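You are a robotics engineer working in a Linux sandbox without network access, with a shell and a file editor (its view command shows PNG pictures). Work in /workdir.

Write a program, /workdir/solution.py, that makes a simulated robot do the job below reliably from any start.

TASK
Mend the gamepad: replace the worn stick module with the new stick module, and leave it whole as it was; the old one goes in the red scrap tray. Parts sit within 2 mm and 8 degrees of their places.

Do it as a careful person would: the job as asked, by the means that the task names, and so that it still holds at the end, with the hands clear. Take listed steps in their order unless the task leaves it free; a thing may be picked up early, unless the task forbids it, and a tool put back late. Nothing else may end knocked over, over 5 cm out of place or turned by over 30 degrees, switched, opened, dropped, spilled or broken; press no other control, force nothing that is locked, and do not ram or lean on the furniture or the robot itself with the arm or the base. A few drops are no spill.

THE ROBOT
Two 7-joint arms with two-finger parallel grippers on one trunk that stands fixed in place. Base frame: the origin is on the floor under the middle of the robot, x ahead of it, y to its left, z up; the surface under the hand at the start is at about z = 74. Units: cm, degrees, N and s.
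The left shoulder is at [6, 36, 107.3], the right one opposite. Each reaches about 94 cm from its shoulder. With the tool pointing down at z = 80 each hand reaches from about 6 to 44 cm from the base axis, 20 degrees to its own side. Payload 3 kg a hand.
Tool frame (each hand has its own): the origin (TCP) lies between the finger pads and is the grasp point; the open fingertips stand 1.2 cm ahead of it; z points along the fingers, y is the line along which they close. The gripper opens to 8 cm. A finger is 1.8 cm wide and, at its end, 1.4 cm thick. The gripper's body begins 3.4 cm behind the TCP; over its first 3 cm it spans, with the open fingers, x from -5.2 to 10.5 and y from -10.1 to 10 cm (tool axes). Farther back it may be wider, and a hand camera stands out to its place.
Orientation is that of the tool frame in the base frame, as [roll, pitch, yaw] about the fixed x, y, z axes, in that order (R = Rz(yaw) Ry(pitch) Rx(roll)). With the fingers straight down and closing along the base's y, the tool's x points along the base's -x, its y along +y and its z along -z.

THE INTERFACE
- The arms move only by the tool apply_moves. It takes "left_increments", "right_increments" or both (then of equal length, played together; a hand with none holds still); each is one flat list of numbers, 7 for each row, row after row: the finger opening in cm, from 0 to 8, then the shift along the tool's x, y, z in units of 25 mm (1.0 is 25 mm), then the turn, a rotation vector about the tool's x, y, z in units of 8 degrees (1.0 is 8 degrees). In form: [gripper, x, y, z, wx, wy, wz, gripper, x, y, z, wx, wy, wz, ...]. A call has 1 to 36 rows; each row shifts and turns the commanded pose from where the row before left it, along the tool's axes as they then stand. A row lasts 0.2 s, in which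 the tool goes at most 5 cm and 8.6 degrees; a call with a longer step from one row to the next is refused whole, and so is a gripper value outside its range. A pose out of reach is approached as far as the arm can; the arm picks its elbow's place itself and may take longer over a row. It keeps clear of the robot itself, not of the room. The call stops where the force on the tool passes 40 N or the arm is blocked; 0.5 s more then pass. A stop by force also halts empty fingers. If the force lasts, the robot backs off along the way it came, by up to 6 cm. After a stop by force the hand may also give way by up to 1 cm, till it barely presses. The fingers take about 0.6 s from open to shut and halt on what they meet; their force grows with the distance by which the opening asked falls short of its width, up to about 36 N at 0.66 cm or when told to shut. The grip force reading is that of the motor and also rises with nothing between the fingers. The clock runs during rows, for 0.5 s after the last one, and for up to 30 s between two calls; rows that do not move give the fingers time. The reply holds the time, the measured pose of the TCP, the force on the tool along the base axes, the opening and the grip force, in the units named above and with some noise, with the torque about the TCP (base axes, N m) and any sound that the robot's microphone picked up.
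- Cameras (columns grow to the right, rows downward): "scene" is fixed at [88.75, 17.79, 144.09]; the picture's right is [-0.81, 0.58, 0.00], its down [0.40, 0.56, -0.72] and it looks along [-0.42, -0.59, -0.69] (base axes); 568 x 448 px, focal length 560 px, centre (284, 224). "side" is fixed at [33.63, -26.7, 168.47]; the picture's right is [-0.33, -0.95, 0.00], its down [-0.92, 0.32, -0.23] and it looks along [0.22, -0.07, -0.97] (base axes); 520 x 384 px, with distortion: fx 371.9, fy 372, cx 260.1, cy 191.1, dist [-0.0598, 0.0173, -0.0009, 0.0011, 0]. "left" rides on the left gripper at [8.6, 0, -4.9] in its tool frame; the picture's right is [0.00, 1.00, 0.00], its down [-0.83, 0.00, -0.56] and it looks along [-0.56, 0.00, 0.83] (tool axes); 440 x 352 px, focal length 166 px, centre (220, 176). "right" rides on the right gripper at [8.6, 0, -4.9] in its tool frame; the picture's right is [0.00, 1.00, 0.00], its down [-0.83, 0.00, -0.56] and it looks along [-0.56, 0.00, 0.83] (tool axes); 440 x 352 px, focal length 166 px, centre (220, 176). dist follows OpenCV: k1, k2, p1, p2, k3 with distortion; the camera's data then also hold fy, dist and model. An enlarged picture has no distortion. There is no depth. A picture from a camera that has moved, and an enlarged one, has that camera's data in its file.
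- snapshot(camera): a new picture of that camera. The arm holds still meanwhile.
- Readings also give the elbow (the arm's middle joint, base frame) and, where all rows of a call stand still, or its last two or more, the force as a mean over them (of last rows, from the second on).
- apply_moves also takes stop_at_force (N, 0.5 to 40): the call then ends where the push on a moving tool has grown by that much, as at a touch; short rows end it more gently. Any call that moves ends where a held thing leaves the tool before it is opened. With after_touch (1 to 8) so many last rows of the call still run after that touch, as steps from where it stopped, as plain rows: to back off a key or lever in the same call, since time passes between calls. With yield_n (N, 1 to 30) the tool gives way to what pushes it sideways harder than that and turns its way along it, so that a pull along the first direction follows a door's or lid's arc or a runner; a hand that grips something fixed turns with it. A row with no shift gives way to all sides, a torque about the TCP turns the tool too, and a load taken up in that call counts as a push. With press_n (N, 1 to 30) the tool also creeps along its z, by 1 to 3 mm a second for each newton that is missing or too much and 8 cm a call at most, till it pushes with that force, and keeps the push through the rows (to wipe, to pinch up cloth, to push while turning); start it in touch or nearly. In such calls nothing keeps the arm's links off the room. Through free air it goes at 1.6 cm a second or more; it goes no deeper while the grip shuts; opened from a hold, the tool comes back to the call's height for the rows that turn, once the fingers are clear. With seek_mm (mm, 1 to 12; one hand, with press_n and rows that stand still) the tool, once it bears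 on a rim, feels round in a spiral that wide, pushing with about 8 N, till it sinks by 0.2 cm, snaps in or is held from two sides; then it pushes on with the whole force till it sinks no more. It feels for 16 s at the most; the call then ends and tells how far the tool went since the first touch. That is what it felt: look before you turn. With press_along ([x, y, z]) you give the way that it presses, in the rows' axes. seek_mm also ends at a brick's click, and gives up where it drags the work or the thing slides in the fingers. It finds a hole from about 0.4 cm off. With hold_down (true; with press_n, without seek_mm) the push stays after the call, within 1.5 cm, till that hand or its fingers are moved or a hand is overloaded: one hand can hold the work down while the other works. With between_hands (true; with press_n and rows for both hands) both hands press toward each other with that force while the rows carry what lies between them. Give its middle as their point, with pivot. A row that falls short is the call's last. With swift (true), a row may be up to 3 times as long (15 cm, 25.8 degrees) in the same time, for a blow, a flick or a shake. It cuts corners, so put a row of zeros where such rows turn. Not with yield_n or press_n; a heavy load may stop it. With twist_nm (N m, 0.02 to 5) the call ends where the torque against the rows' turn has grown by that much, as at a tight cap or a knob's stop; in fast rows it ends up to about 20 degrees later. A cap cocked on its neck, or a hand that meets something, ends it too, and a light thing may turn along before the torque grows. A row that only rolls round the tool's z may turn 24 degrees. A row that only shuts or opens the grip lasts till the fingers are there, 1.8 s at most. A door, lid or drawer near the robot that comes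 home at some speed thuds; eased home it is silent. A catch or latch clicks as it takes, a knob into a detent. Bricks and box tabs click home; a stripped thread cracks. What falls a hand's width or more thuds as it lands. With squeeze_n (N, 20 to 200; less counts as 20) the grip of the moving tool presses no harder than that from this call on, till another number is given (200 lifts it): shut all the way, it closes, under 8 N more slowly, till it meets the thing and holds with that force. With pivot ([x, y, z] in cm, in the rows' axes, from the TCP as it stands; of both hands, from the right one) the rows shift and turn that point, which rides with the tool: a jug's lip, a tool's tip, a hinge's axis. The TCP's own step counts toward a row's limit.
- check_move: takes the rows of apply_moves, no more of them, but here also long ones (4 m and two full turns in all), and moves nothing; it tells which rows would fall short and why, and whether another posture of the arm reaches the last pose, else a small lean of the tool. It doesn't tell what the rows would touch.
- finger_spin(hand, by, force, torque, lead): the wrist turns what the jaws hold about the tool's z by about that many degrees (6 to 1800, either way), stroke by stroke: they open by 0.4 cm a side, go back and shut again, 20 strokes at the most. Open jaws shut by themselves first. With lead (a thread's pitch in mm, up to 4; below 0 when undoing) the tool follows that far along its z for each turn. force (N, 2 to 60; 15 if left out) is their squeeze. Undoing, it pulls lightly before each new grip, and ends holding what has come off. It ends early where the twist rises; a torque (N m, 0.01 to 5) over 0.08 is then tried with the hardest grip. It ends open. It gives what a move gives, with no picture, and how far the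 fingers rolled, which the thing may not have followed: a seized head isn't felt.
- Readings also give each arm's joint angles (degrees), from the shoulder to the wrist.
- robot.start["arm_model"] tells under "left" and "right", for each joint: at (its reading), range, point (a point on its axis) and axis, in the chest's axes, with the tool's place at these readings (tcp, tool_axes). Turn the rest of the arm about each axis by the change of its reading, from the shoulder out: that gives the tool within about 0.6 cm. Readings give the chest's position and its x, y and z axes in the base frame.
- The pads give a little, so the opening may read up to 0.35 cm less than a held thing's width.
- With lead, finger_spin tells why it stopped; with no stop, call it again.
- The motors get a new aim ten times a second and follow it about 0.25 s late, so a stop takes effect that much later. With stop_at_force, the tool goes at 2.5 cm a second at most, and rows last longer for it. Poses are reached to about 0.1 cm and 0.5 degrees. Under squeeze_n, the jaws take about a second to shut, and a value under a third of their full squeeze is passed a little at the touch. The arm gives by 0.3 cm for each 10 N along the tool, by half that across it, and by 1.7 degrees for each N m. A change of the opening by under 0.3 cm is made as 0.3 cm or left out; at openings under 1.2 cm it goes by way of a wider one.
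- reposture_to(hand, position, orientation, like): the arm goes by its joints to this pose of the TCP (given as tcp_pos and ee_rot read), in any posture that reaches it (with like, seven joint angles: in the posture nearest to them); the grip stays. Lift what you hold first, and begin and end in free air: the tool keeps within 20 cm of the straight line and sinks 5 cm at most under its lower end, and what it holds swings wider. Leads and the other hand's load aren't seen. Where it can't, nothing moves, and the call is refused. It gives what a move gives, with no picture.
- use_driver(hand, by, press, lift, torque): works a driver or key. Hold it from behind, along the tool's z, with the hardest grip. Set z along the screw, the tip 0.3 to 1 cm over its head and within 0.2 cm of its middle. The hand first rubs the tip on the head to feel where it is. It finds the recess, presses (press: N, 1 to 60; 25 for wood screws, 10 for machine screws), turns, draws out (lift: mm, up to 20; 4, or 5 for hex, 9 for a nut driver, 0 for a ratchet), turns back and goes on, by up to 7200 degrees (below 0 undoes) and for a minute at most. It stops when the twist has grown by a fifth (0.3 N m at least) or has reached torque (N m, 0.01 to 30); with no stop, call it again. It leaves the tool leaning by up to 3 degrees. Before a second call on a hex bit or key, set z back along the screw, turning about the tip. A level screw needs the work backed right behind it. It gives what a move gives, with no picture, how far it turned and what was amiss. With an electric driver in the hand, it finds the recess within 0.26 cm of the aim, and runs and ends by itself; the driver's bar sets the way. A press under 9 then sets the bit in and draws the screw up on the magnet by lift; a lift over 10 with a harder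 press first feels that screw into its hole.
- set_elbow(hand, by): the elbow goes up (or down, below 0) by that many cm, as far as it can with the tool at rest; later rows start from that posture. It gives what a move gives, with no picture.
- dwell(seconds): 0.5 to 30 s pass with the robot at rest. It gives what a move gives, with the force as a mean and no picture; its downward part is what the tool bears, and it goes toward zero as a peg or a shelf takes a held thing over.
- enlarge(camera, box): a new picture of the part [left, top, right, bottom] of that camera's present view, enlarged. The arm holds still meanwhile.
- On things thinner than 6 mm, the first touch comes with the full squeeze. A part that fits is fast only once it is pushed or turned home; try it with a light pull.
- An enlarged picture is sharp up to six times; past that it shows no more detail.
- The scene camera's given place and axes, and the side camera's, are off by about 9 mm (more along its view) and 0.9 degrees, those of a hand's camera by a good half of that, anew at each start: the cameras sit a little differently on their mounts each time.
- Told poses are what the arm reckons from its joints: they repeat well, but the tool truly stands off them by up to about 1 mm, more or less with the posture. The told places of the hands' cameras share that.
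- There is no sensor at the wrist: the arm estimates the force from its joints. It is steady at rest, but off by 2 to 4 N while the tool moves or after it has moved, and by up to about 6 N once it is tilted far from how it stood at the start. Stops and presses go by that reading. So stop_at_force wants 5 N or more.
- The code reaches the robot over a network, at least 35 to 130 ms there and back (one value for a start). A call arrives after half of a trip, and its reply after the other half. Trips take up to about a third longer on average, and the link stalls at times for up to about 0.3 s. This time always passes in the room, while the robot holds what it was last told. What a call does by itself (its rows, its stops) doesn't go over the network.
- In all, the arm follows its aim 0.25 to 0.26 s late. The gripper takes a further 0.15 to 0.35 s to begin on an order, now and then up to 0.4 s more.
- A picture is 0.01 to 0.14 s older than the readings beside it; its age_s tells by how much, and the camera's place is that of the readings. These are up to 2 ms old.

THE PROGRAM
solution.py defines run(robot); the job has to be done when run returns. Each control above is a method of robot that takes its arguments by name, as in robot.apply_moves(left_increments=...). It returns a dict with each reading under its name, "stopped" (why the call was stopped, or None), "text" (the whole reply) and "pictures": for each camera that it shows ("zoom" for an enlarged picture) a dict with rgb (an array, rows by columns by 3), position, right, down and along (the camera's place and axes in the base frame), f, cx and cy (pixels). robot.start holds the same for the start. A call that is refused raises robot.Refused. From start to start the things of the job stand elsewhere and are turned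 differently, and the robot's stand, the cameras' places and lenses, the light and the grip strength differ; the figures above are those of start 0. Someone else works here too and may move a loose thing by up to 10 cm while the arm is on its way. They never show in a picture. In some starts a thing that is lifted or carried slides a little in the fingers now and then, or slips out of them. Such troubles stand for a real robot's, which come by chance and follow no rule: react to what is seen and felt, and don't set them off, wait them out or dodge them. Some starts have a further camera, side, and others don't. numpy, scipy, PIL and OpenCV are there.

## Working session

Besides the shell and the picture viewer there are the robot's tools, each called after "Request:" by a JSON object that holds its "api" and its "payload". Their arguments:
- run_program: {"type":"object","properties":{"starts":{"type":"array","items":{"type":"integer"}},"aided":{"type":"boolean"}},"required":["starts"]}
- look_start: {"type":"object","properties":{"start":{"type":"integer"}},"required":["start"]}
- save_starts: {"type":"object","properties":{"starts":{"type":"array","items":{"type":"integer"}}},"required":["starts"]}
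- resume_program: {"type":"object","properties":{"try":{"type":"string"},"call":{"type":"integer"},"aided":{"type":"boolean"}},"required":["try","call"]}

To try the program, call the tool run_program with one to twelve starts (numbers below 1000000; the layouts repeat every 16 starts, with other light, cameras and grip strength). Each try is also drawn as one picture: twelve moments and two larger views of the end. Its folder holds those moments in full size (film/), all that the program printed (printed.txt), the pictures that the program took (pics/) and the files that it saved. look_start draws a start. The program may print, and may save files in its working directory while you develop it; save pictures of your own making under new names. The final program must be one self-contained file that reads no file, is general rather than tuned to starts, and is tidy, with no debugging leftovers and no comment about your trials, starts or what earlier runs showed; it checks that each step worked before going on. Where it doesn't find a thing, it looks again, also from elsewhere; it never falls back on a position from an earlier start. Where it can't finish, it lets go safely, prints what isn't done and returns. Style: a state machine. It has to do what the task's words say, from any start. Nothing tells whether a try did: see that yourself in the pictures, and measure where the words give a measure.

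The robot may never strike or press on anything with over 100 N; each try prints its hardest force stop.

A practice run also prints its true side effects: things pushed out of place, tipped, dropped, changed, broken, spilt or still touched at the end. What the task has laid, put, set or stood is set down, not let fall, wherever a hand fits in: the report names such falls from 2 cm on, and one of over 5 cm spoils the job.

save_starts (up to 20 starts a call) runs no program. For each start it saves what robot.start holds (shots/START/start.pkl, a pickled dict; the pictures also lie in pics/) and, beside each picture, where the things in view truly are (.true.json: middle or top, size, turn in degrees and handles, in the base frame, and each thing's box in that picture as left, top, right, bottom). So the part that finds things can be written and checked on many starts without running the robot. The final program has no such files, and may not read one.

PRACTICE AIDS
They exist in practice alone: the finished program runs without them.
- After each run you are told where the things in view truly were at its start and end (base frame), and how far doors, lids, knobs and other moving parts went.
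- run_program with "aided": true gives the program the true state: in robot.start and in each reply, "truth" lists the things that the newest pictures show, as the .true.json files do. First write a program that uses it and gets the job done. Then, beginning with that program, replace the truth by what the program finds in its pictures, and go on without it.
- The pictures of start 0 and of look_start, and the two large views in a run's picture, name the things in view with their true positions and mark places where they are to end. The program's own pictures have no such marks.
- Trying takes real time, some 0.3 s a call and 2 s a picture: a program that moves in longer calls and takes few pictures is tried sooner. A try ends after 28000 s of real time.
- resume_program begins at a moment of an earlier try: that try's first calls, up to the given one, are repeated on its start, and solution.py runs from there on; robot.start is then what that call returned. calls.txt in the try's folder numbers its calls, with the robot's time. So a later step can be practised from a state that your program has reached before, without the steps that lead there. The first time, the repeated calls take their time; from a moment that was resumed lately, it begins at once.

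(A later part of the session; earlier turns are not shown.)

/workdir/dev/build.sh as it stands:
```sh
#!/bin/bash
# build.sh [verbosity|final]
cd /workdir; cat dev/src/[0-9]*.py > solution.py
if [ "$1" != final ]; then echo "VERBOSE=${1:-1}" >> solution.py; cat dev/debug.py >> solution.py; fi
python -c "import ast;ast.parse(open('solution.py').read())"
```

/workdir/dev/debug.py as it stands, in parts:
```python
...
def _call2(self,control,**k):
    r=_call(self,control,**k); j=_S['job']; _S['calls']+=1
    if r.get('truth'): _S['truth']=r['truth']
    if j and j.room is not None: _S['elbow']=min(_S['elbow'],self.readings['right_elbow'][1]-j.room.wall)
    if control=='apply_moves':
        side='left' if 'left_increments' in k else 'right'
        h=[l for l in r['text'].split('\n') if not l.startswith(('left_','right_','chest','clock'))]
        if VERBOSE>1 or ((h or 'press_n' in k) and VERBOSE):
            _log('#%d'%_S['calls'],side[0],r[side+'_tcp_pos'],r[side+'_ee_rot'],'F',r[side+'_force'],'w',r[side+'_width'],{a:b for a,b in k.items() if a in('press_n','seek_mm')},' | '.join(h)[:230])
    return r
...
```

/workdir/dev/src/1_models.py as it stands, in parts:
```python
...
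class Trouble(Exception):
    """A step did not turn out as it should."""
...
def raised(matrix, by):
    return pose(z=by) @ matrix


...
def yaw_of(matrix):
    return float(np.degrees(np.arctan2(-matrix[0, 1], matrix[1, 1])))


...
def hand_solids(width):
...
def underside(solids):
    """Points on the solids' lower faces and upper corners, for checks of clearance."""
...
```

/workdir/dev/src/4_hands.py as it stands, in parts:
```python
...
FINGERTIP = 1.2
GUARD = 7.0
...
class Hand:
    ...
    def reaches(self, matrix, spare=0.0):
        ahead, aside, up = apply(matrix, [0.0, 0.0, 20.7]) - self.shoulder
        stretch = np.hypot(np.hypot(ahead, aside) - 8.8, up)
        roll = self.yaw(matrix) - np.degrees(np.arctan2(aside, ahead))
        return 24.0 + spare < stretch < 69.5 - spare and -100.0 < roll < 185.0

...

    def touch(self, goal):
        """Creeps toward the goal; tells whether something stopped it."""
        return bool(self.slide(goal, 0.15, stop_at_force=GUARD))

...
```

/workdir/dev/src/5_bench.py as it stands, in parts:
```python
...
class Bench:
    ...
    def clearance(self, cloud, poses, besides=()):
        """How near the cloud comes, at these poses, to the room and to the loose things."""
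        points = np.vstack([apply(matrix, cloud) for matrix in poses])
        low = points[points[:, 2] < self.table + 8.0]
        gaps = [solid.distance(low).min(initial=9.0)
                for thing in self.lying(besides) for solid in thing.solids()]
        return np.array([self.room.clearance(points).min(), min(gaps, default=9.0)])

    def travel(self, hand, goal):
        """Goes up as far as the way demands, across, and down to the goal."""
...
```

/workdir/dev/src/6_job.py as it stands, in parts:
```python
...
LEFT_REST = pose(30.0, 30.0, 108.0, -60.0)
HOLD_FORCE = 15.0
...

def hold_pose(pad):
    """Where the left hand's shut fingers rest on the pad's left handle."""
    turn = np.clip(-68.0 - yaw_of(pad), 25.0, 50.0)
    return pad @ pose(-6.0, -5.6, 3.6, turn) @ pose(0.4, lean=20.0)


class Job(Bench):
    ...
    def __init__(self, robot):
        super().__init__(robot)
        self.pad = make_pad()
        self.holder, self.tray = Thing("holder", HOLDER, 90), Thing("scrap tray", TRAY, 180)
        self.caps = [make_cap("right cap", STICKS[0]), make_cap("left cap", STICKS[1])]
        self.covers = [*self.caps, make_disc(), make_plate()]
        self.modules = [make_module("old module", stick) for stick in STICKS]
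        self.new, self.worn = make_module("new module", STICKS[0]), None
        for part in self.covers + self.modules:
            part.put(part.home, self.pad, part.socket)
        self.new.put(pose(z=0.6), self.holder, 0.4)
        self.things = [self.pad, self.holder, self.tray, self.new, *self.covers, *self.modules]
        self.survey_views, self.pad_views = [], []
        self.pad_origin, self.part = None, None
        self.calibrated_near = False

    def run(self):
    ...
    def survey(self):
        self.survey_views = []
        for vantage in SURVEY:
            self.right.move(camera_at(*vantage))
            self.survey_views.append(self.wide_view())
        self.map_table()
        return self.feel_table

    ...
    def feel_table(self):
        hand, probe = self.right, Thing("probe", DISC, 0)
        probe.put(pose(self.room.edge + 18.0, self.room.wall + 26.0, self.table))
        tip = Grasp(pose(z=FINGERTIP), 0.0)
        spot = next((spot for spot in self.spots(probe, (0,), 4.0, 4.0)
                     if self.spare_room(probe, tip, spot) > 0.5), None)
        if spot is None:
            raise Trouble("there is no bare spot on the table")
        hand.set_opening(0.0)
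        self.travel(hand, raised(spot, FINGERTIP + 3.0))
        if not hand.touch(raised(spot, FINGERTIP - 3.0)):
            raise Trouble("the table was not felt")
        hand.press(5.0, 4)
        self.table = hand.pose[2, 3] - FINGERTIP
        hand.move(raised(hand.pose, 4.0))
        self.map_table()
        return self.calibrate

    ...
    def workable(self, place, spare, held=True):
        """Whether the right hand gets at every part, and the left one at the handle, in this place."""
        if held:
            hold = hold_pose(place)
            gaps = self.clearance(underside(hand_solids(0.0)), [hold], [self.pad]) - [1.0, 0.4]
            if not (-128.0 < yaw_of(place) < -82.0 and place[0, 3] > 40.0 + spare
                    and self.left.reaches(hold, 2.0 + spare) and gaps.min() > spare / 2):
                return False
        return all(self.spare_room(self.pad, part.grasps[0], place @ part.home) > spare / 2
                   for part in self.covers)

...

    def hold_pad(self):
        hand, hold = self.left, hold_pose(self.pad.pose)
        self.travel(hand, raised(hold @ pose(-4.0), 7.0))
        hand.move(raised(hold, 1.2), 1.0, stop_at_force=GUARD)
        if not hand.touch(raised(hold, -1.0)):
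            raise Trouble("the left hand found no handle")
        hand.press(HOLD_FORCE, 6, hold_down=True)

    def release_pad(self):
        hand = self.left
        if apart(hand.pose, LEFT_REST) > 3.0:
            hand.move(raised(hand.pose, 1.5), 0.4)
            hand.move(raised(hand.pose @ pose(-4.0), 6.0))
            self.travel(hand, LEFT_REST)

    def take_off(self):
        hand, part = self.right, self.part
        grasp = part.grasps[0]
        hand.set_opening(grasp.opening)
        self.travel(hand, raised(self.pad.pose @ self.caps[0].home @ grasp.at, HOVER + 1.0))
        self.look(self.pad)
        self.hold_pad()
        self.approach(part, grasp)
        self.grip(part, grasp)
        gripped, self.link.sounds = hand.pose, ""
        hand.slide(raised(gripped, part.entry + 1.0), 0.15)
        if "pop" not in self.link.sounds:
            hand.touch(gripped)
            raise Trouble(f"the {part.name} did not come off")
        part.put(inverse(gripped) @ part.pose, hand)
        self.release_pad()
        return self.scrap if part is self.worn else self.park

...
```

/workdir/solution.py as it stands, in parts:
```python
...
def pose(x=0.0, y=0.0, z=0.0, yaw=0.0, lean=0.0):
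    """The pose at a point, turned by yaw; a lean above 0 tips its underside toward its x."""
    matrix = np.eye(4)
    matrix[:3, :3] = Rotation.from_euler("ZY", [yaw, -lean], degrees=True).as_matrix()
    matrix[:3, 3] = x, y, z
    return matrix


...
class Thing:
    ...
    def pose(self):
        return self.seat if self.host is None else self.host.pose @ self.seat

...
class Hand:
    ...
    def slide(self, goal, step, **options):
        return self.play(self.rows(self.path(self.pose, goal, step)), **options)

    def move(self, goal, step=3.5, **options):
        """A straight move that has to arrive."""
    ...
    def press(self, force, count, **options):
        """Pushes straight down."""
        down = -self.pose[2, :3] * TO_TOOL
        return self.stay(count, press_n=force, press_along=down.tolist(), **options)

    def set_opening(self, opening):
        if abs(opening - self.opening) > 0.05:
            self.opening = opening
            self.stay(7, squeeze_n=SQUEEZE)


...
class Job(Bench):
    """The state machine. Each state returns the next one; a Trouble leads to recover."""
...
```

```bash
cd /workdir; cut -c1-330 runs/025_start0/printed.txt | head -40; ls runs/025_start0
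```

```text
   #1 l [45.0, -2.26, 109.96] [180.0, 0.1, -179.9] F [0.8, -0.2, -0.2] w 8.0 {} left joints allow a turn about the tool's z of: [250.0, -70.0]
   #2 l [30.06, 30.03, 107.92] [-179.8, 0.1, 120.0] F [-0.1, -1.6, 0.8] w 8.0 {} left joints allow a turn about the tool's z of: [220.0, -220.0]
   #3 l [30.06, 29.98, 107.99] [-179.8, 0.0, 120.1] F [0.2, -1.5, 0.6] w 0.0 {} left joints allow a turn about the tool's z of: [220.0, -220.0]
   #4 r [37.89, -32.99, 107.04] [-179.8, 0.0, 180.0] F [1.6, -0.1, -1.6] w 8.0 {} right joints allow a turn about the tool's z of: [170.0, -270.0]
> survey  #4 t8 elb 99
   #5 r [41.16, -34.07, 109.11] [179.7, -15.1, -179.9] F [-0.5, 1.6, -0.5] w 8.0 {} right joints allow a turn about the tool's z of: [180.0, -270.0]
   #7 r [65.74, -35.95, 106.13] [-179.7, -24.9, 179.8] F [-0.6, 0.1, -1.5] w 8.0 {} right joints allow a turn about the tool's z of: [120.0, -240.0]
   #9 r [57.51, -11.98, 106.08] [-180.0, -25.1, 160.1] F [-0.4, 1.0, -0.8] w 8.0 {} right joints allow a turn about the tool's z of: [80.0, -290.0]
> feel_table  #10 t13 elb 99
   #11 r [57.49, -11.97, 106.13] [179.9, -25.2, 160.3] F [0.1, 1.3, -0.9] w 0.0 {} right joints allow a turn about the tool's z of: [80.0, -290.0]
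   #12 r [44.88, -39.5, 106.07] [179.9, 0.1, -179.9] F [-1.4, 2.1, 0.0] w 0.0 {} right joints allow a turn about the tool's z of: [170.0, -250.0]
   #13 r [45.01, -39.52, 78.34] [-180.0, 0.0, -180.0] F [0.1, 0.8, -0.7] w 0.0 {} right joints allow a turn about the tool's z of: [170.0, -250.0]
   #14 r [45.01, -39.47, 75.22] [-180.0, 0.0, -180.0] F [0.1, -0.2, 0.8] w 0.0 {} right joints allow a turn about the tool's z of: [170.0, -260.0] | stops so far: 1, the hardest at 40 N | stopped in row 23 (right hand): the force on the tool passed its limit at 40 N (the readings are from after the stop); the c
   #15 r [45.01, -39.47, 75.22] [-180.0, 0.0, -180.0] F [-0.8, -0.2, 4.1] w 0.0 {'press_n': 5.0} right joints allow a turn about the tool's z of: [170.0, -260.0] | stops so far: 1, the hardest at 40 N
   #16 r [45.03, -39.46, 79.12] [-180.0, 0.1, -180.0] F [1.5, 0.6, 1.2] w 0.0 {} right joints allow a turn about the tool's z of: [170.0, -250.0] | stops so far: 1, the hardest at 40 N
> calibrate  #16 t30 elb 21
   #17 r [45.03, -39.46, 79.1] [-180.0, 0.1, -180.0] F [1.4, 0.7, 1.4] w 8.0 {} right joints allow a turn about the tool's z of: [170.0, -250.0] | stops so far: 1, the hardest at 40 N
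   #18 r [45.04, -39.42, 103.98] [-180.0, 0.1, -180.0] F [-1.7, 0.9, -2.5] w 8.0 {} right joints allow a turn about the tool's z of: [170.0, -250.0] | stops so far: 1, the hardest at 40 N
   #19 r [54.78, -26.98, 104.05] [-179.9, 0.0, -180.0] F [-1.8, 0.7, -0.6] w 8.0 {} right joints allow a turn about the tool's z of: [110.0, -220.0] | stops so far: 1, the hardest at 40 N
   f1 fit gamepad (50.57 -27.14 74.02 y-103.3 t0.0) d [ 0.15 -0.07  0.  ] [ 0.   0.  -1.3] gamep 0.89 facep 1.00 direc 0.94 right 0.97 left  1.00 [ 0.01 -0.07  0.44 -0.15 -0.2  -0.14]
   #21 r [51.91, -23.42, 104.02] [-179.9, 0.1, -109.9] F [0.6, 0.4, -0.4] w 8.0 {} right joints allow a turn about the tool's z of: [180.0, -150.0] | stops so far: 1, the hardest at 40 N
   f2 fit gamepad (50.47 -27.08 74.02 y-103.3 t0.0) d [-0.03 -0.12  0.  ] [ 0.  0. -0.] gamep 0.85 facep 0.99 direc 0.95 right 0.98 left  1.00 [ 0.13 -0.09  0.44 -0.01 -0.29 -0.21]
   #23 r [47.4, -24.54, 103.96] [179.9, 0.1, -39.9] F [1.9, 1.4, 1.8] w 8.0 {} right joints allow a turn about the tool's z of: [290.0, -90.0] | stops so far: 1, the hardest at 40 N
   #24 r [47.39, -24.47, 98.13] [179.9, 0.1, -40.1] F [1.4, 1.2, 2.0] w 8.0 {} right joints allow a turn about the tool's z of: [280.0, -90.0] | stops so far: 1, the hardest at 40 N
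   f3 fit gamepad (50.48 -27.09 74.02 y-103.3 t0.0) d [0.01 0.01 0.  ] [0. 0. 0.] gamep 0.87 facep 1.00 direc 0.97 right 0.99 left  1.00 [-0.1   0.06  0.48  0.26  0.06 -0.05]
   #26 r [49.12, -23.38, 98.06] [179.7, 0.1, -70.2] F [-0.3, 0.1, 0.7] w 8.0 {} right joints allow a turn about the tool's z of: [220.0, -110.0] | stops so far: 1, the hardest at 40 N
   #27 r [49.13, -23.23, 89.12] [-179.5, 0.0, -70.1] F [-0.7, -1.2, 1.7] w 8.0 {} right joints allow a turn about the tool's z of: [210.0, -110.0] | stops so far: 1, the hardest at 40 N
   f4 fit gamepad (50.48 -27.09 74.02 y-103.2 t0.0) d [0.01 0.   0.  ] [0.  0.  0.1] gamep 0.87 facep 1.00 direc 0.98 right 1.00 left  1.00 [-0.02  0.02  0.44  0.16 -0.05 -0.19]
   #29 r [51.86, -23.36, 89.07] [179.8, 0.1, -109.7] F [0.7, 0.5, -2.3] w 8.0 {} right joints allow a turn about the tool's z of: [170.0, -160.0] | stops so far: 1, the hardest at 40 N
   #30 r [51.83, -23.29, 86.04] [-179.7, 0.0, -110.1] F [0.7, -1.2, 0.1] w 8.0 {} right joints allow a turn about the tool's z of: [180.0, -200.0] | stops so far: 1, the hardest at 40 N
   f5 fit gamepad (50.48 -27.08 74.02 y-103.4 t0.0) d [-0.01 -0.    0.  ] [ 0.   0.  -0.1] gamep 0.89 facep 1.00 direc 0.98 right 1.00 left  1.00 [-0.06  0.04  0.42  0.17 -0.04 -0.02]
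   #32 r [51.85, -23.36, 88.97] [-179.7, 0.0, -110.2] F [-0.1, 0.2, -1.6] w 8.0 {} right joints allow a turn about the tool's z of: [170.0, -160.0] | stops so far: 1, the hardest at 40 N
   #33 r [54.47, -26.38, 89.0] [-179.8, -0.2, -170.0] F [-2.1, 1.9, -1.4] w 8.0 {} right joints allow a turn about the tool's z of: [120.0, -210.0] | stops so far: 1, the hardest at 40 N
   f6 fit gamepad (50.49 -27.10 74.02 y-103.3 t0.0) d [0.01 0.01 0.  ] [0.  0.  0.1] gamep 0.89 facep 1.00 direc 0.99 right 0.99 left  1.00 [-0.07  0.01  0.4   0.11  0.02 -0.11]
> choose  #34 t57 elb 21
   #35 r [54.42, -26.37, 108.17] [-179.8, -0.2, -169.8] F [-1.3, -1.2, -3.2] w 8.0 {} right joints allow a turn about the tool's z of: [120.0, -210.0] | stops so far: 1, the hardest at 40 N
   #36 r [54.51, -17.64, 107.98] [179.7, -24.9, -90.1] F [1.9, 0.3, 0.6] w 8.0 {} right joints allow a turn about the tool's z of: [170.0, -150.0] | stops so far: 1, the hardest at 40 N
> take_off right cap #37 t66 elb 21
   #38 r [54.53, -17.64, 108.01] [179.8, -24.9, -89.8] F [1.5, 0.1, 0.8] w 3.45 {} right joints allow a turn about the tool's z of: [170.0, -150.0] | stops so far: 1, the hardest at 40 N
   #39 r [49.22, -28.74, 108.02] [-179.8, 0.0, -103.3] F [-1.3, 0.5, 0.5] w 3.45 {} right joints allow a turn about the tool's z of: [230.0, -150.0] | stops so far: 1, the hardest at 40 N
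calls.txt
f001_gamepad.jpg
f002_gamepad.jpg
f003_gamepad.jpg
f004_gamepad.jpg
f005_gamepad.jpg
f006_gamepad.jpg
f007_gamepad.jpg
film
film.png
pics
printed.txt
solution.py
```

```bash
cd /workdir; grep -ho "passed its limit at [0-9]* N\|grown by[^)]*\|hardest at [0-9]* N" runs/*/printed.txt | sort | uniq -c | sort -rn | head -20; grep -h "passed its limit" runs/00[3-9]*/printed.txt runs/01*/printed.txt | cut -c1-420 | head -5; sed -n 14,16p runs/025_start0/calls.txt | cut -c1-400; grep -n "stop_at_force" runs/00[4-7]*/solution.py | cut -c1-200 | head
```

```text
     20 hardest at 40 N
      1 passed its limit at 40 N
14 28.1 s apply_moves
15 29.4 s apply_moves
16 30.4 s apply_moves
runs/004_start0/solution.py:67:        S(A.go(dest+Z*(zd-0.6),step=0.2,stop_at_force=5),'set')
runs/005_start0/solution.py:65:    r=L.go(H+Z*76.0,step=0.3,stop_at_force=6); show(r,'left'); print(r['text'])
runs/006_start0/solution.py:70:    S(A.go(dest+Z*74.8,step=0.2,stop_at_force=5),'set')
runs/007_start0/solution.py:69:    S(A.go(dest+Z*74.8,step=0.2,stop_at_force=5),'set')
```

```bash
cd /workdir; grep -h "stop" runs/00[4-7]*/printed.txt runs/01[0-5]*/printed.txt | cut -c1-520 | sort | uniq | shuf -n 8 --random-source=solution.py
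```

```text
     seek 3.6 [-0.02  0.01] z-det -0.06 [0.8, 1.6, 0.8] ['the right tool went since the first touch: [0.05, -0.07, -0.57]', 'stopped in row 4 (right hand): it sank and bears again, or is held from two sides; the commanded pose is now the measured one']
     seek 4.1 [0.18 0.29] z-det -0.04 [1.9, -0.7, 1.3] ['the right tool went since the first touch: [-0.35, -0.03, -0.69]', 'stopped in row 4 (right hand): it sank and bears again, or is held from two sides; the commanded pose is now the measured one']
set 35.1 [40.93, -44.0, 75.78] [179.9, -0.1, -104.1] F [-0.9, -0.5, 2.0] w 1.77 29.5 stopped in row 8 (right hand): the force on the tool changed by as much as was asked; the commanded pose now lies on the row's line, as far along as the tool got []
stopped in row 6 (left hand): the force on the tool changed by as much as was asked; the commanded pose now lies on the row's line, as far along as the tool got
set 16.0 [42.01, -40.0, 75.8] [-179.9, 0.1, -103.9] F [-0.7, 1.8, 1.2] w 1.77 29.6 stopped in row 7 (right hand): the force on the tool changed by as much as was asked; the commanded pose now lies on the row's line, as far along as the tool got []
 69.3 [47.29, -19.49, 77.51] [179.9, 18.0, 75.0] F [0.9, 0.1, 1.8] w 0.0 17.4 stopped in row 6 (left hand): the force on the tool changed by as much as was asked; the commanded pose now lies on the row's line, as far along as the tool got []
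      >> ["stopped in row 2 (right hand): the force on the tool changed by as much as was asked; the commanded pose now lies on the row's line, as far along as the tool got"]
     seek 3.4 [ 0.08 -0.01] z-det -0.05 [-0.6, 0.2, 2.0] ['the right tool went since the first touch: [0.01, 0.1, -0.66]', 'stopped in row 4 (right hand): it sank and bears again, or is held from two sides; the commanded pose is now the measured one']
```

```bash
cd /workdir; sed -i "s/startswith(('left_','right_','chest','clock'))/startswith(('left_','right_','chest','clock','left j','right j','stops so'))/" dev/debug.py; dev/build.sh 1; cat >> solution.py <<'E'
def run(robot):
    j=Job(robot); h=j.right
    h.move(pose(38,-33,107)); h.set_opening(0); h.move(pose(42,-40,78))
    for step,f,z0 in ((.15,7,76.2),(.15,5,76.25),(.15,3,76.2),(.08,5,76.0),(.08,7,76.03),(.05,5,75.8),(.25,5,76.2),(.4,7,77.2)):
        h.move(pose(42,-40,z0),1.0); print(step,f)
        h.slide(pose(42,-40,73),step,stop_at_force=f)
        print([l for l in j.link.readings['text'].split('\n') if 'stops so' in l])
        h.move(pose(42,-40,77.5),1.0)
    h.move(pose(42,-40,76.2),1.0)
    h.press(5,8)
    print([l for l in j.link.readings['text'].split('\n') if 'stops so' in l])
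    h.move(pose(42,-40,77.5),1.0)
E
```

```text
(no output)
```

Request:
{"api": "run_program", "payload": {"starts": [0], "aided": true}}

```text
start 0: the program ran to its end; ended at 49 s after 30 calls; force stops 1, the hardest at 40 N; side effects: none; picture: runs/026_start0/film.png
truly, at the start (base frame, cm): gamepad shell middle [48.5, -26.6, 75.9], turned -104.0 degrees; stick module middle [60.9, -18.2, 76.0], turned -112.0 degrees; faceplate middle [50.5, -27.1, 76.8], turned -104.0 degrees; thumb cap middle [50.0, -25.0, 78.1], turned -104.0 degrees; thumb cap middle [49.1, -28.7, 78.1], turned -104.0 degrees; direction disc middle [52.2, -22.6, 77.7], turned -104.0 degrees; red scrap tray top [65.8, -31.8, 74.4], turned 56.0 degrees; blue plug middle [52.4, -2.4, 74.6], turned -90.0 degrees; blue plug middle [52.4, 2.4, 74.6], turned -90.0 degrees; blue lead middle [41.2, 0.0, 74.3]; orange plug middle [52.4, 8.6, 74.5], turned -90.0 degrees; orange lead middle [41.2, 11.0, 74.3]; pink parts holder middle [60.9, -18.2, 74.5], turned -112.0 degrees; orange plug middle [52.4, 13.4, 74.5], turned -90.0 degrees; green plug middle [52.7, 19.6, 74.6], turned -90.0 degrees; green lead middle [41.2, 22.0, 74.3]
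truly, at the end (base frame, cm): gamepad shell middle [48.5, -26.6, 75.9], turned -104.0 degrees; stick module middle [60.9, -18.2, 76.0], turned -112.0 degrees; faceplate middle [50.5, -27.1, 76.8], turned -104.0 degrees; thumb cap middle [50.0, -25.0, 78.1], turned -104.0 degrees; thumb cap middle [49.1, -28.7, 78.1], turned -104.0 degrees; direction disc middle [52.2, -22.6, 77.7], turned -104.0 degrees; red scrap tray top [65.8, -31.8, 74.4], turned 56.0 degrees; red scrap tray middle [65.8, -31.8, 75.0], turned -124.0 degrees; blue plug middle [52.4, -2.4, 74.6], turned -90.0 degrees; blue plug middle [52.4, 2.4, 74.6], turned -90.0 degrees; blue lead middle [41.2, 0.0, 74.3]; pink parts holder middle [60.9, -18.2, 74.5], turned -112.0 degrees; orange plug middle [52.4, 8.6, 74.5], turned -90.0 degrees; orange lead middle [41.2, 11.0, 74.3]; orange plug middle [52.4, 13.4, 74.5], turned -90.0 degrees; green plug middle [52.7, 19.6, 74.6], turned -90.0 degrees
0.15 7
   #5 r [42.11, -40.02, 75.22] [180.0, 0.0, -180.0] F [0.8, 0.8, 2.2] w 0.0 {} stopped in row 10 (right hand): the force on the tool changed by as much as was asked; the commanded pose now lies on the row's line, as far along as the tool got
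[]
0.15 5
   #8 r [41.96, -40.11, 75.22] [180.0, 0.0, -180.0] F [-0.3, 0.3, 1.6] w 0.0 {} stopped in row 10 (right hand): the force on the tool changed by as much as was asked; the commanded pose now lies on the row's line, as far along as the tool got
[]
0.15 3
   #11 r [41.99, -40.01, 75.23] [180.0, -0.1, -180.0] F [1.7, -1.6, 0.7] w 0.0 {} stopped in row 9 (right hand): the force on the tool passed its limit at 40 N (the readings are from after the stop); the commanded pose is now the measured one
['stops so far: 1, the hardest at 40 N']
0.08 5
   #14 r [41.98, -40.08, 75.22] [180.0, 0.0, -180.0] F [-0.6, 1.3, 1.2] w 0.0 {} stopped in row 14 (right hand): the force on the tool changed by as much as was asked; the commanded pose now lies on the row's line, as far along as the tool got
['stops so far: 1, the hardest at 40 N']
0.08 7
   #17 r [41.99, -39.95, 75.24] [180.0, 0.0, -180.0] F [-0.7, -0.7, 2.6] w 0.0 {} stopped in row 13 (right hand): the force on the tool changed by as much as was asked; the commanded pose now lies on the row's line, as far along as the tool got
['stops so far: 1, the hardest at 40 N']
0.05 5
   #20 r [42.03, -39.98, 75.23] [180.0, -0.1, -180.0] F [0.3, -0.1, 1.0] w 0.0 {} stopped in row 16 (right hand): the force on the tool changed by as much as was asked; the commanded pose now lies on the row's line, as far along as the tool got
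['stops so far: 1, the hardest at 40 N']
0.25 5
   #23 r [42.09, -40.04, 75.22] [180.0, 0.0, -180.0] F [-0.6, 0.2, 0.9] w 0.0 {} stopped in row 6 (right hand): the force on the tool changed by as much as was asked; the commanded pose now lies on the row's line, as far along as the tool got
['stops so far: 1, the hardest at 40 N']
0.4 7
   #26 r [42.0, -40.06, 75.23] [-179.9, 0.0, -179.8] F [-0.9, 0.8, 1.9] w 0.0 {} stopped in row 7 (right hand): the force on the tool changed by as much as was asked; the commanded pose now lies on the row's line, as far along as the tool got
['stops so far: 1, the hardest at 40 N']
   #29 r [42.02, -40.06, 75.86] [179.8, -0.3, 179.8] F [1.6, 1.3, 3.0] w 0.0 {'press_n': 5} 
['stops so far: 1, the hardest at 40 N']
```

```bash
cd /workdir; python - <<'E'
p='dev/src/6_job.py'; s=open(p).read()
s=s.replace('''        self.travel(hand, raised(spot, FINGERTIP + 3.0))
        if not hand.touch(raised(spot, FINGERTIP - 3.0)):
            raise Trouble("the table was not felt")
        hand.press(5.0, 4)
''','''        self.travel(hand, raised(spot, FINGERTIP + 5.0))
        felt = hand.slide(raised(spot, FINGERTIP + 0.6), 0.3, stop_at_force=GUARD)
        if not felt and not hand.touch(raised(spot, FINGERTIP - 4.0), 0.07):
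            raise Trouble("the table was not felt")
''')
s=s.replace('''def hold_pose(pad):
    """Where the left hand's shut fingers rest on the pad's left handle."""
    turn = np.clip(-68.0 - yaw_of(pad), 25.0, 50.0)
    return pad @ pose(-6.0, -5.6, 3.6, turn) @ pose(0.4, lean=20.0)
''','''def way_to_hold(pad):
    """The poses by which the left hand comes to rest its shut fingers on the pad's left handle."""
    handle = pad @ pose(-6.0, -5.6, 3.5, np.clip(-68.0 - yaw_of(pad), 25.0, 50.0))
    return [handle @ pose(0.4 - back, 0.0, up, lean=20.0) for back, up in ((12, 14), (3, 5), (0, 1), (0, 0))]
''')
s=s.replace('''            hold = hold_pose(place)
            gaps = self.clearance(underside(hand_solids(0.0)), [hold], [self.pad]) - [1.0, 0.4]
''','''            way = way_to_hold(place)
            gaps = self.clearance(underside(hand_solids(0.0)), way, [self.pad]) - [1.0, 0.4]
''').replace("self.left.reaches(hold, 2.0 + spare)","self.left.reaches(way[-1], 2.0 + spare)")
a=s.index('    def hold_pad'); b=s.index('    def take_off')
s=s[:a]+'''    def hold_pad(self):
        hand = self.left
        far, near, over, hold = way_to_hold(self.pad.pose)
        self.way_back = [near, far, LEFT_REST]
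        hand.move(far)
        hand.move(near, 2.0)
        hand.move(over, 0.4, stop_at_force=GUARD)
        if not hand.touch(raised(hold, -0.9)):
            raise Trouble("the left hand found no handle")
        hand.press(HOLD_FORCE, 6, hold_down=True)

    def release_pad(self):
        if self.way_back:
            self.left.move(raised(self.left.pose, 1.5), 0.4)
        while self.way_back:
            self.left.move(self.way_back.pop(0))

'''+s[b:]
s=s.replace("        self.calibrated_near = False\n","        self.way_back = []\n").replace("self.survey_views, self.pad_views = [], []","self.survey_views = []")
open(p,'w').write(s)
p='dev/src/4_hands.py'; s=open(p).read()
s=s.replace('def touch(self, goal):','def touch(self, goal, step=0.12):').replace('self.slide(goal, 0.15, stop_at_force=GUARD)','self.slide(goal, step, stop_at_force=GUARD)')
open(p,'w').write(s)
E
dev/build.sh 1
```

```text
(no output)
```

Request:
{"api": "run_program", "payload": {"starts": [0], "aided": true}}

```text
start 0: the program ran to its end; ended at 86 s after 48 calls; force stops 0; side effects: gp shell is still touched; picture: runs/027_start0/film.png
truly, at the start (base frame, cm): gamepad shell middle [48.5, -26.6, 75.9], turned -104.0 degrees; stick module middle [60.9, -18.2, 76.0], turned -112.0 degrees; faceplate middle [50.5, -27.1, 76.8], turned -104.0 degrees; thumb cap middle [50.0, -25.0, 78.1], turned -104.0 degrees; thumb cap middle [49.1, -28.7, 78.1], turned -104.0 degrees; direction disc middle [52.2, -22.6, 77.7], turned -104.0 degrees; red scrap tray top [65.8, -31.8, 74.4], turned 56.0 degrees; blue plug middle [52.4, -2.4, 74.6], turned -90.0 degrees; blue plug middle [52.4, 2.4, 74.6], turned -90.0 degrees; blue lead middle [41.2, 0.0, 74.3];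 orange plug middle [52.4, 8.6, 74.5], turned -90.0 degrees; orange lead middle [41.2, 11.0, 74.3]; pink parts holder middle [60.9, -18.2, 74.5], turned -112.0 degrees; orange plug middle [52.4, 13.4, 74.5], turned -90.0 degrees; green plug middle [52.7, 19.6, 74.6], turned -90.0 degrees; green lead middle [41.2, 22.0, 74.3]
truly, at the end (base frame, cm): gamepad shell middle [48.5, -26.6, 75.9], turned -104.0 degrees; stick module middle [60.9, -18.2, 76.0], turned -112.0 degrees; faceplate middle [50.5, -27.1, 76.8], turned -104.0 degrees; thumb cap middle [50.0, -25.0, 78.1], turned -104.0 degrees; thumb cap middle [49.1, -28.7, 78.1], turned -104.0 degrees; direction disc middle [52.2, -22.6, 77.6], turned -104.0 degrees; red scrap tray top [65.8, -31.8, 74.4], turned 56.0 degrees; pink parts holder middle [60.9, -18.2, 74.5], turned -112.0 degrees; red scrap tray middle [65.8, -31.8, 75.0], turned -124.0 degrees; blue plug middle [52.4, -2.4, 74.6], turned -90.0 degrees; blue lead middle [41.2, 0.0, 74.3]; blue plug middle [52.4, 2.4, 74.6], turned -90.0 degrees; orange plug middle [52.4, 8.6, 74.5], turned -90.0 degrees; orange lead middle [41.2, 11.0, 74.3]; orange plug middle [52.4, 13.4, 74.5], turned -90.0 degrees; gamepad leaflet middle [84.6, -31.9, 87.3], turned -94.0 degrees
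> survey  #4 t8 elb 99
> feel_table  #10 t13 elb 99
   #15 r [44.99, -39.47, 75.22] [-179.7, -0.1, 179.9] F [0.1, -0.6, 1.6] w 0.0 {} stopped in row 9 (right hand): the force on the tool changed by as much as was asked; the commanded pose now lies on the row's line, as far along as the tool got
> calibrate  #16 t30 elb 21
   f1 fit gamepad (50.60 -27.12 74.02 y-103.3 t0.0) d [ 0.13 -0.04  0.  ] [ 0.   0.  -1.3] right 1.00 facep 1.00 gamep 0.91 direc 0.94 left  1.00 [ 0.01 -0.06  0.41 -0.15 -0.16 -0.12]
   f2 fit gamepad (50.45 -27.12 74.02 y-103.3 t0.0) d [ 0.04 -0.15  0.  ] [ 0.  0. -0.] right 0.98 facep 1.00 gamep 0.90 direc 0.97 left  1.00 [ 0.08 -0.11  0.4   0.04 -0.27 -0.2 ]
   f3 fit gamepad (50.46 -27.12 74.02 y-103.3 t0.0) d [-0.01  0.02  0.  ] [0. 0. 0.] right 0.99 facep 1.00 gamep 0.88 direc 0.96 left  1.00 [ 0.06  0.07  0.46  0.34 -0.23 -0.22]
   f4 fit gamepad (50.47 -27.11 74.02 y-103.4 t0.0) d [-0.01  0.    0.  ] [ 0.   0.  -0.1] right 0.98 facep 0.99 gamep 0.90 direc 0.97 left  1.00 [-0.02  0.08  0.45  0.34 -0.13 -0.08]
   f5 fit gamepad (50.48 -27.10 74.02 y-103.3 t0.0) d [-0.01  0.01  0.  ] [0.  0.  0.1] right 1.00 facep 0.99 gamep 0.93 direc 0.98 left  1.00 [-0.06  0.05  0.42  0.24 -0.05 -0.08]
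   f6 fit gamepad (50.48 -27.10 74.02 y-103.4 t0.0) d [-0.01  0.    0.  ] [ 0.   0.  -0.1] right 0.99 facep 1.00 gamep 0.93 direc 0.98 left  1.00 [-0.07  0.06  0.41  0.24 -0.07 -0.05]
> choose  #34 t55 elb 21
> take_off right cap #37 t65 elb 21
   f7 fit gamepad (50.47 -27.08 74.02 y-103.3 t0.0) d [-0.01 -0.01  0.  ] [0.  0.  0.1] right 1.00 facep 1.00 gamep 0.55 direc 1.00 left  0.98 
   #45 l [46.69, -20.27, 77.55] [-179.9, 20.2, 111.6] F [0.9, -1.6, 1.4] w 0.0 {} stopped in row 13 (left hand): the force on the tool changed by as much as was asked; the commanded pose now lies on the row's line, as far along as the tool got
   #46 l [46.7, -20.27, 77.54] [-179.9, 20.3, 111.6] F [-2.2, 4.2, 14.3] w 0.0 {'press_n': 15.0} 
   f8 fit gamepad (50.45 -27.10 74.02 y-103.4 t0.0) d [ 0.02 -0.02  0.  ] [ 0.   0.  -0.1] right 0.90 facep 0.95 gamep 0.53 direc 1.00 left  0.98 
   f9 fit gamepad (50.45 -27.10 74.02 y-103.4 t0.0) d [-0.21 -0.03  0.  ] [ 0.   0.  -1.4] right 0.90 facep 0.95 gamep 0.52 direc 1.00 left  0.98 
take_off: the gamepad is not where it was
> recover right cap #48 t86 elb 21
not done: the worn module is not in the tray
not done: the new module is not on the pad
```

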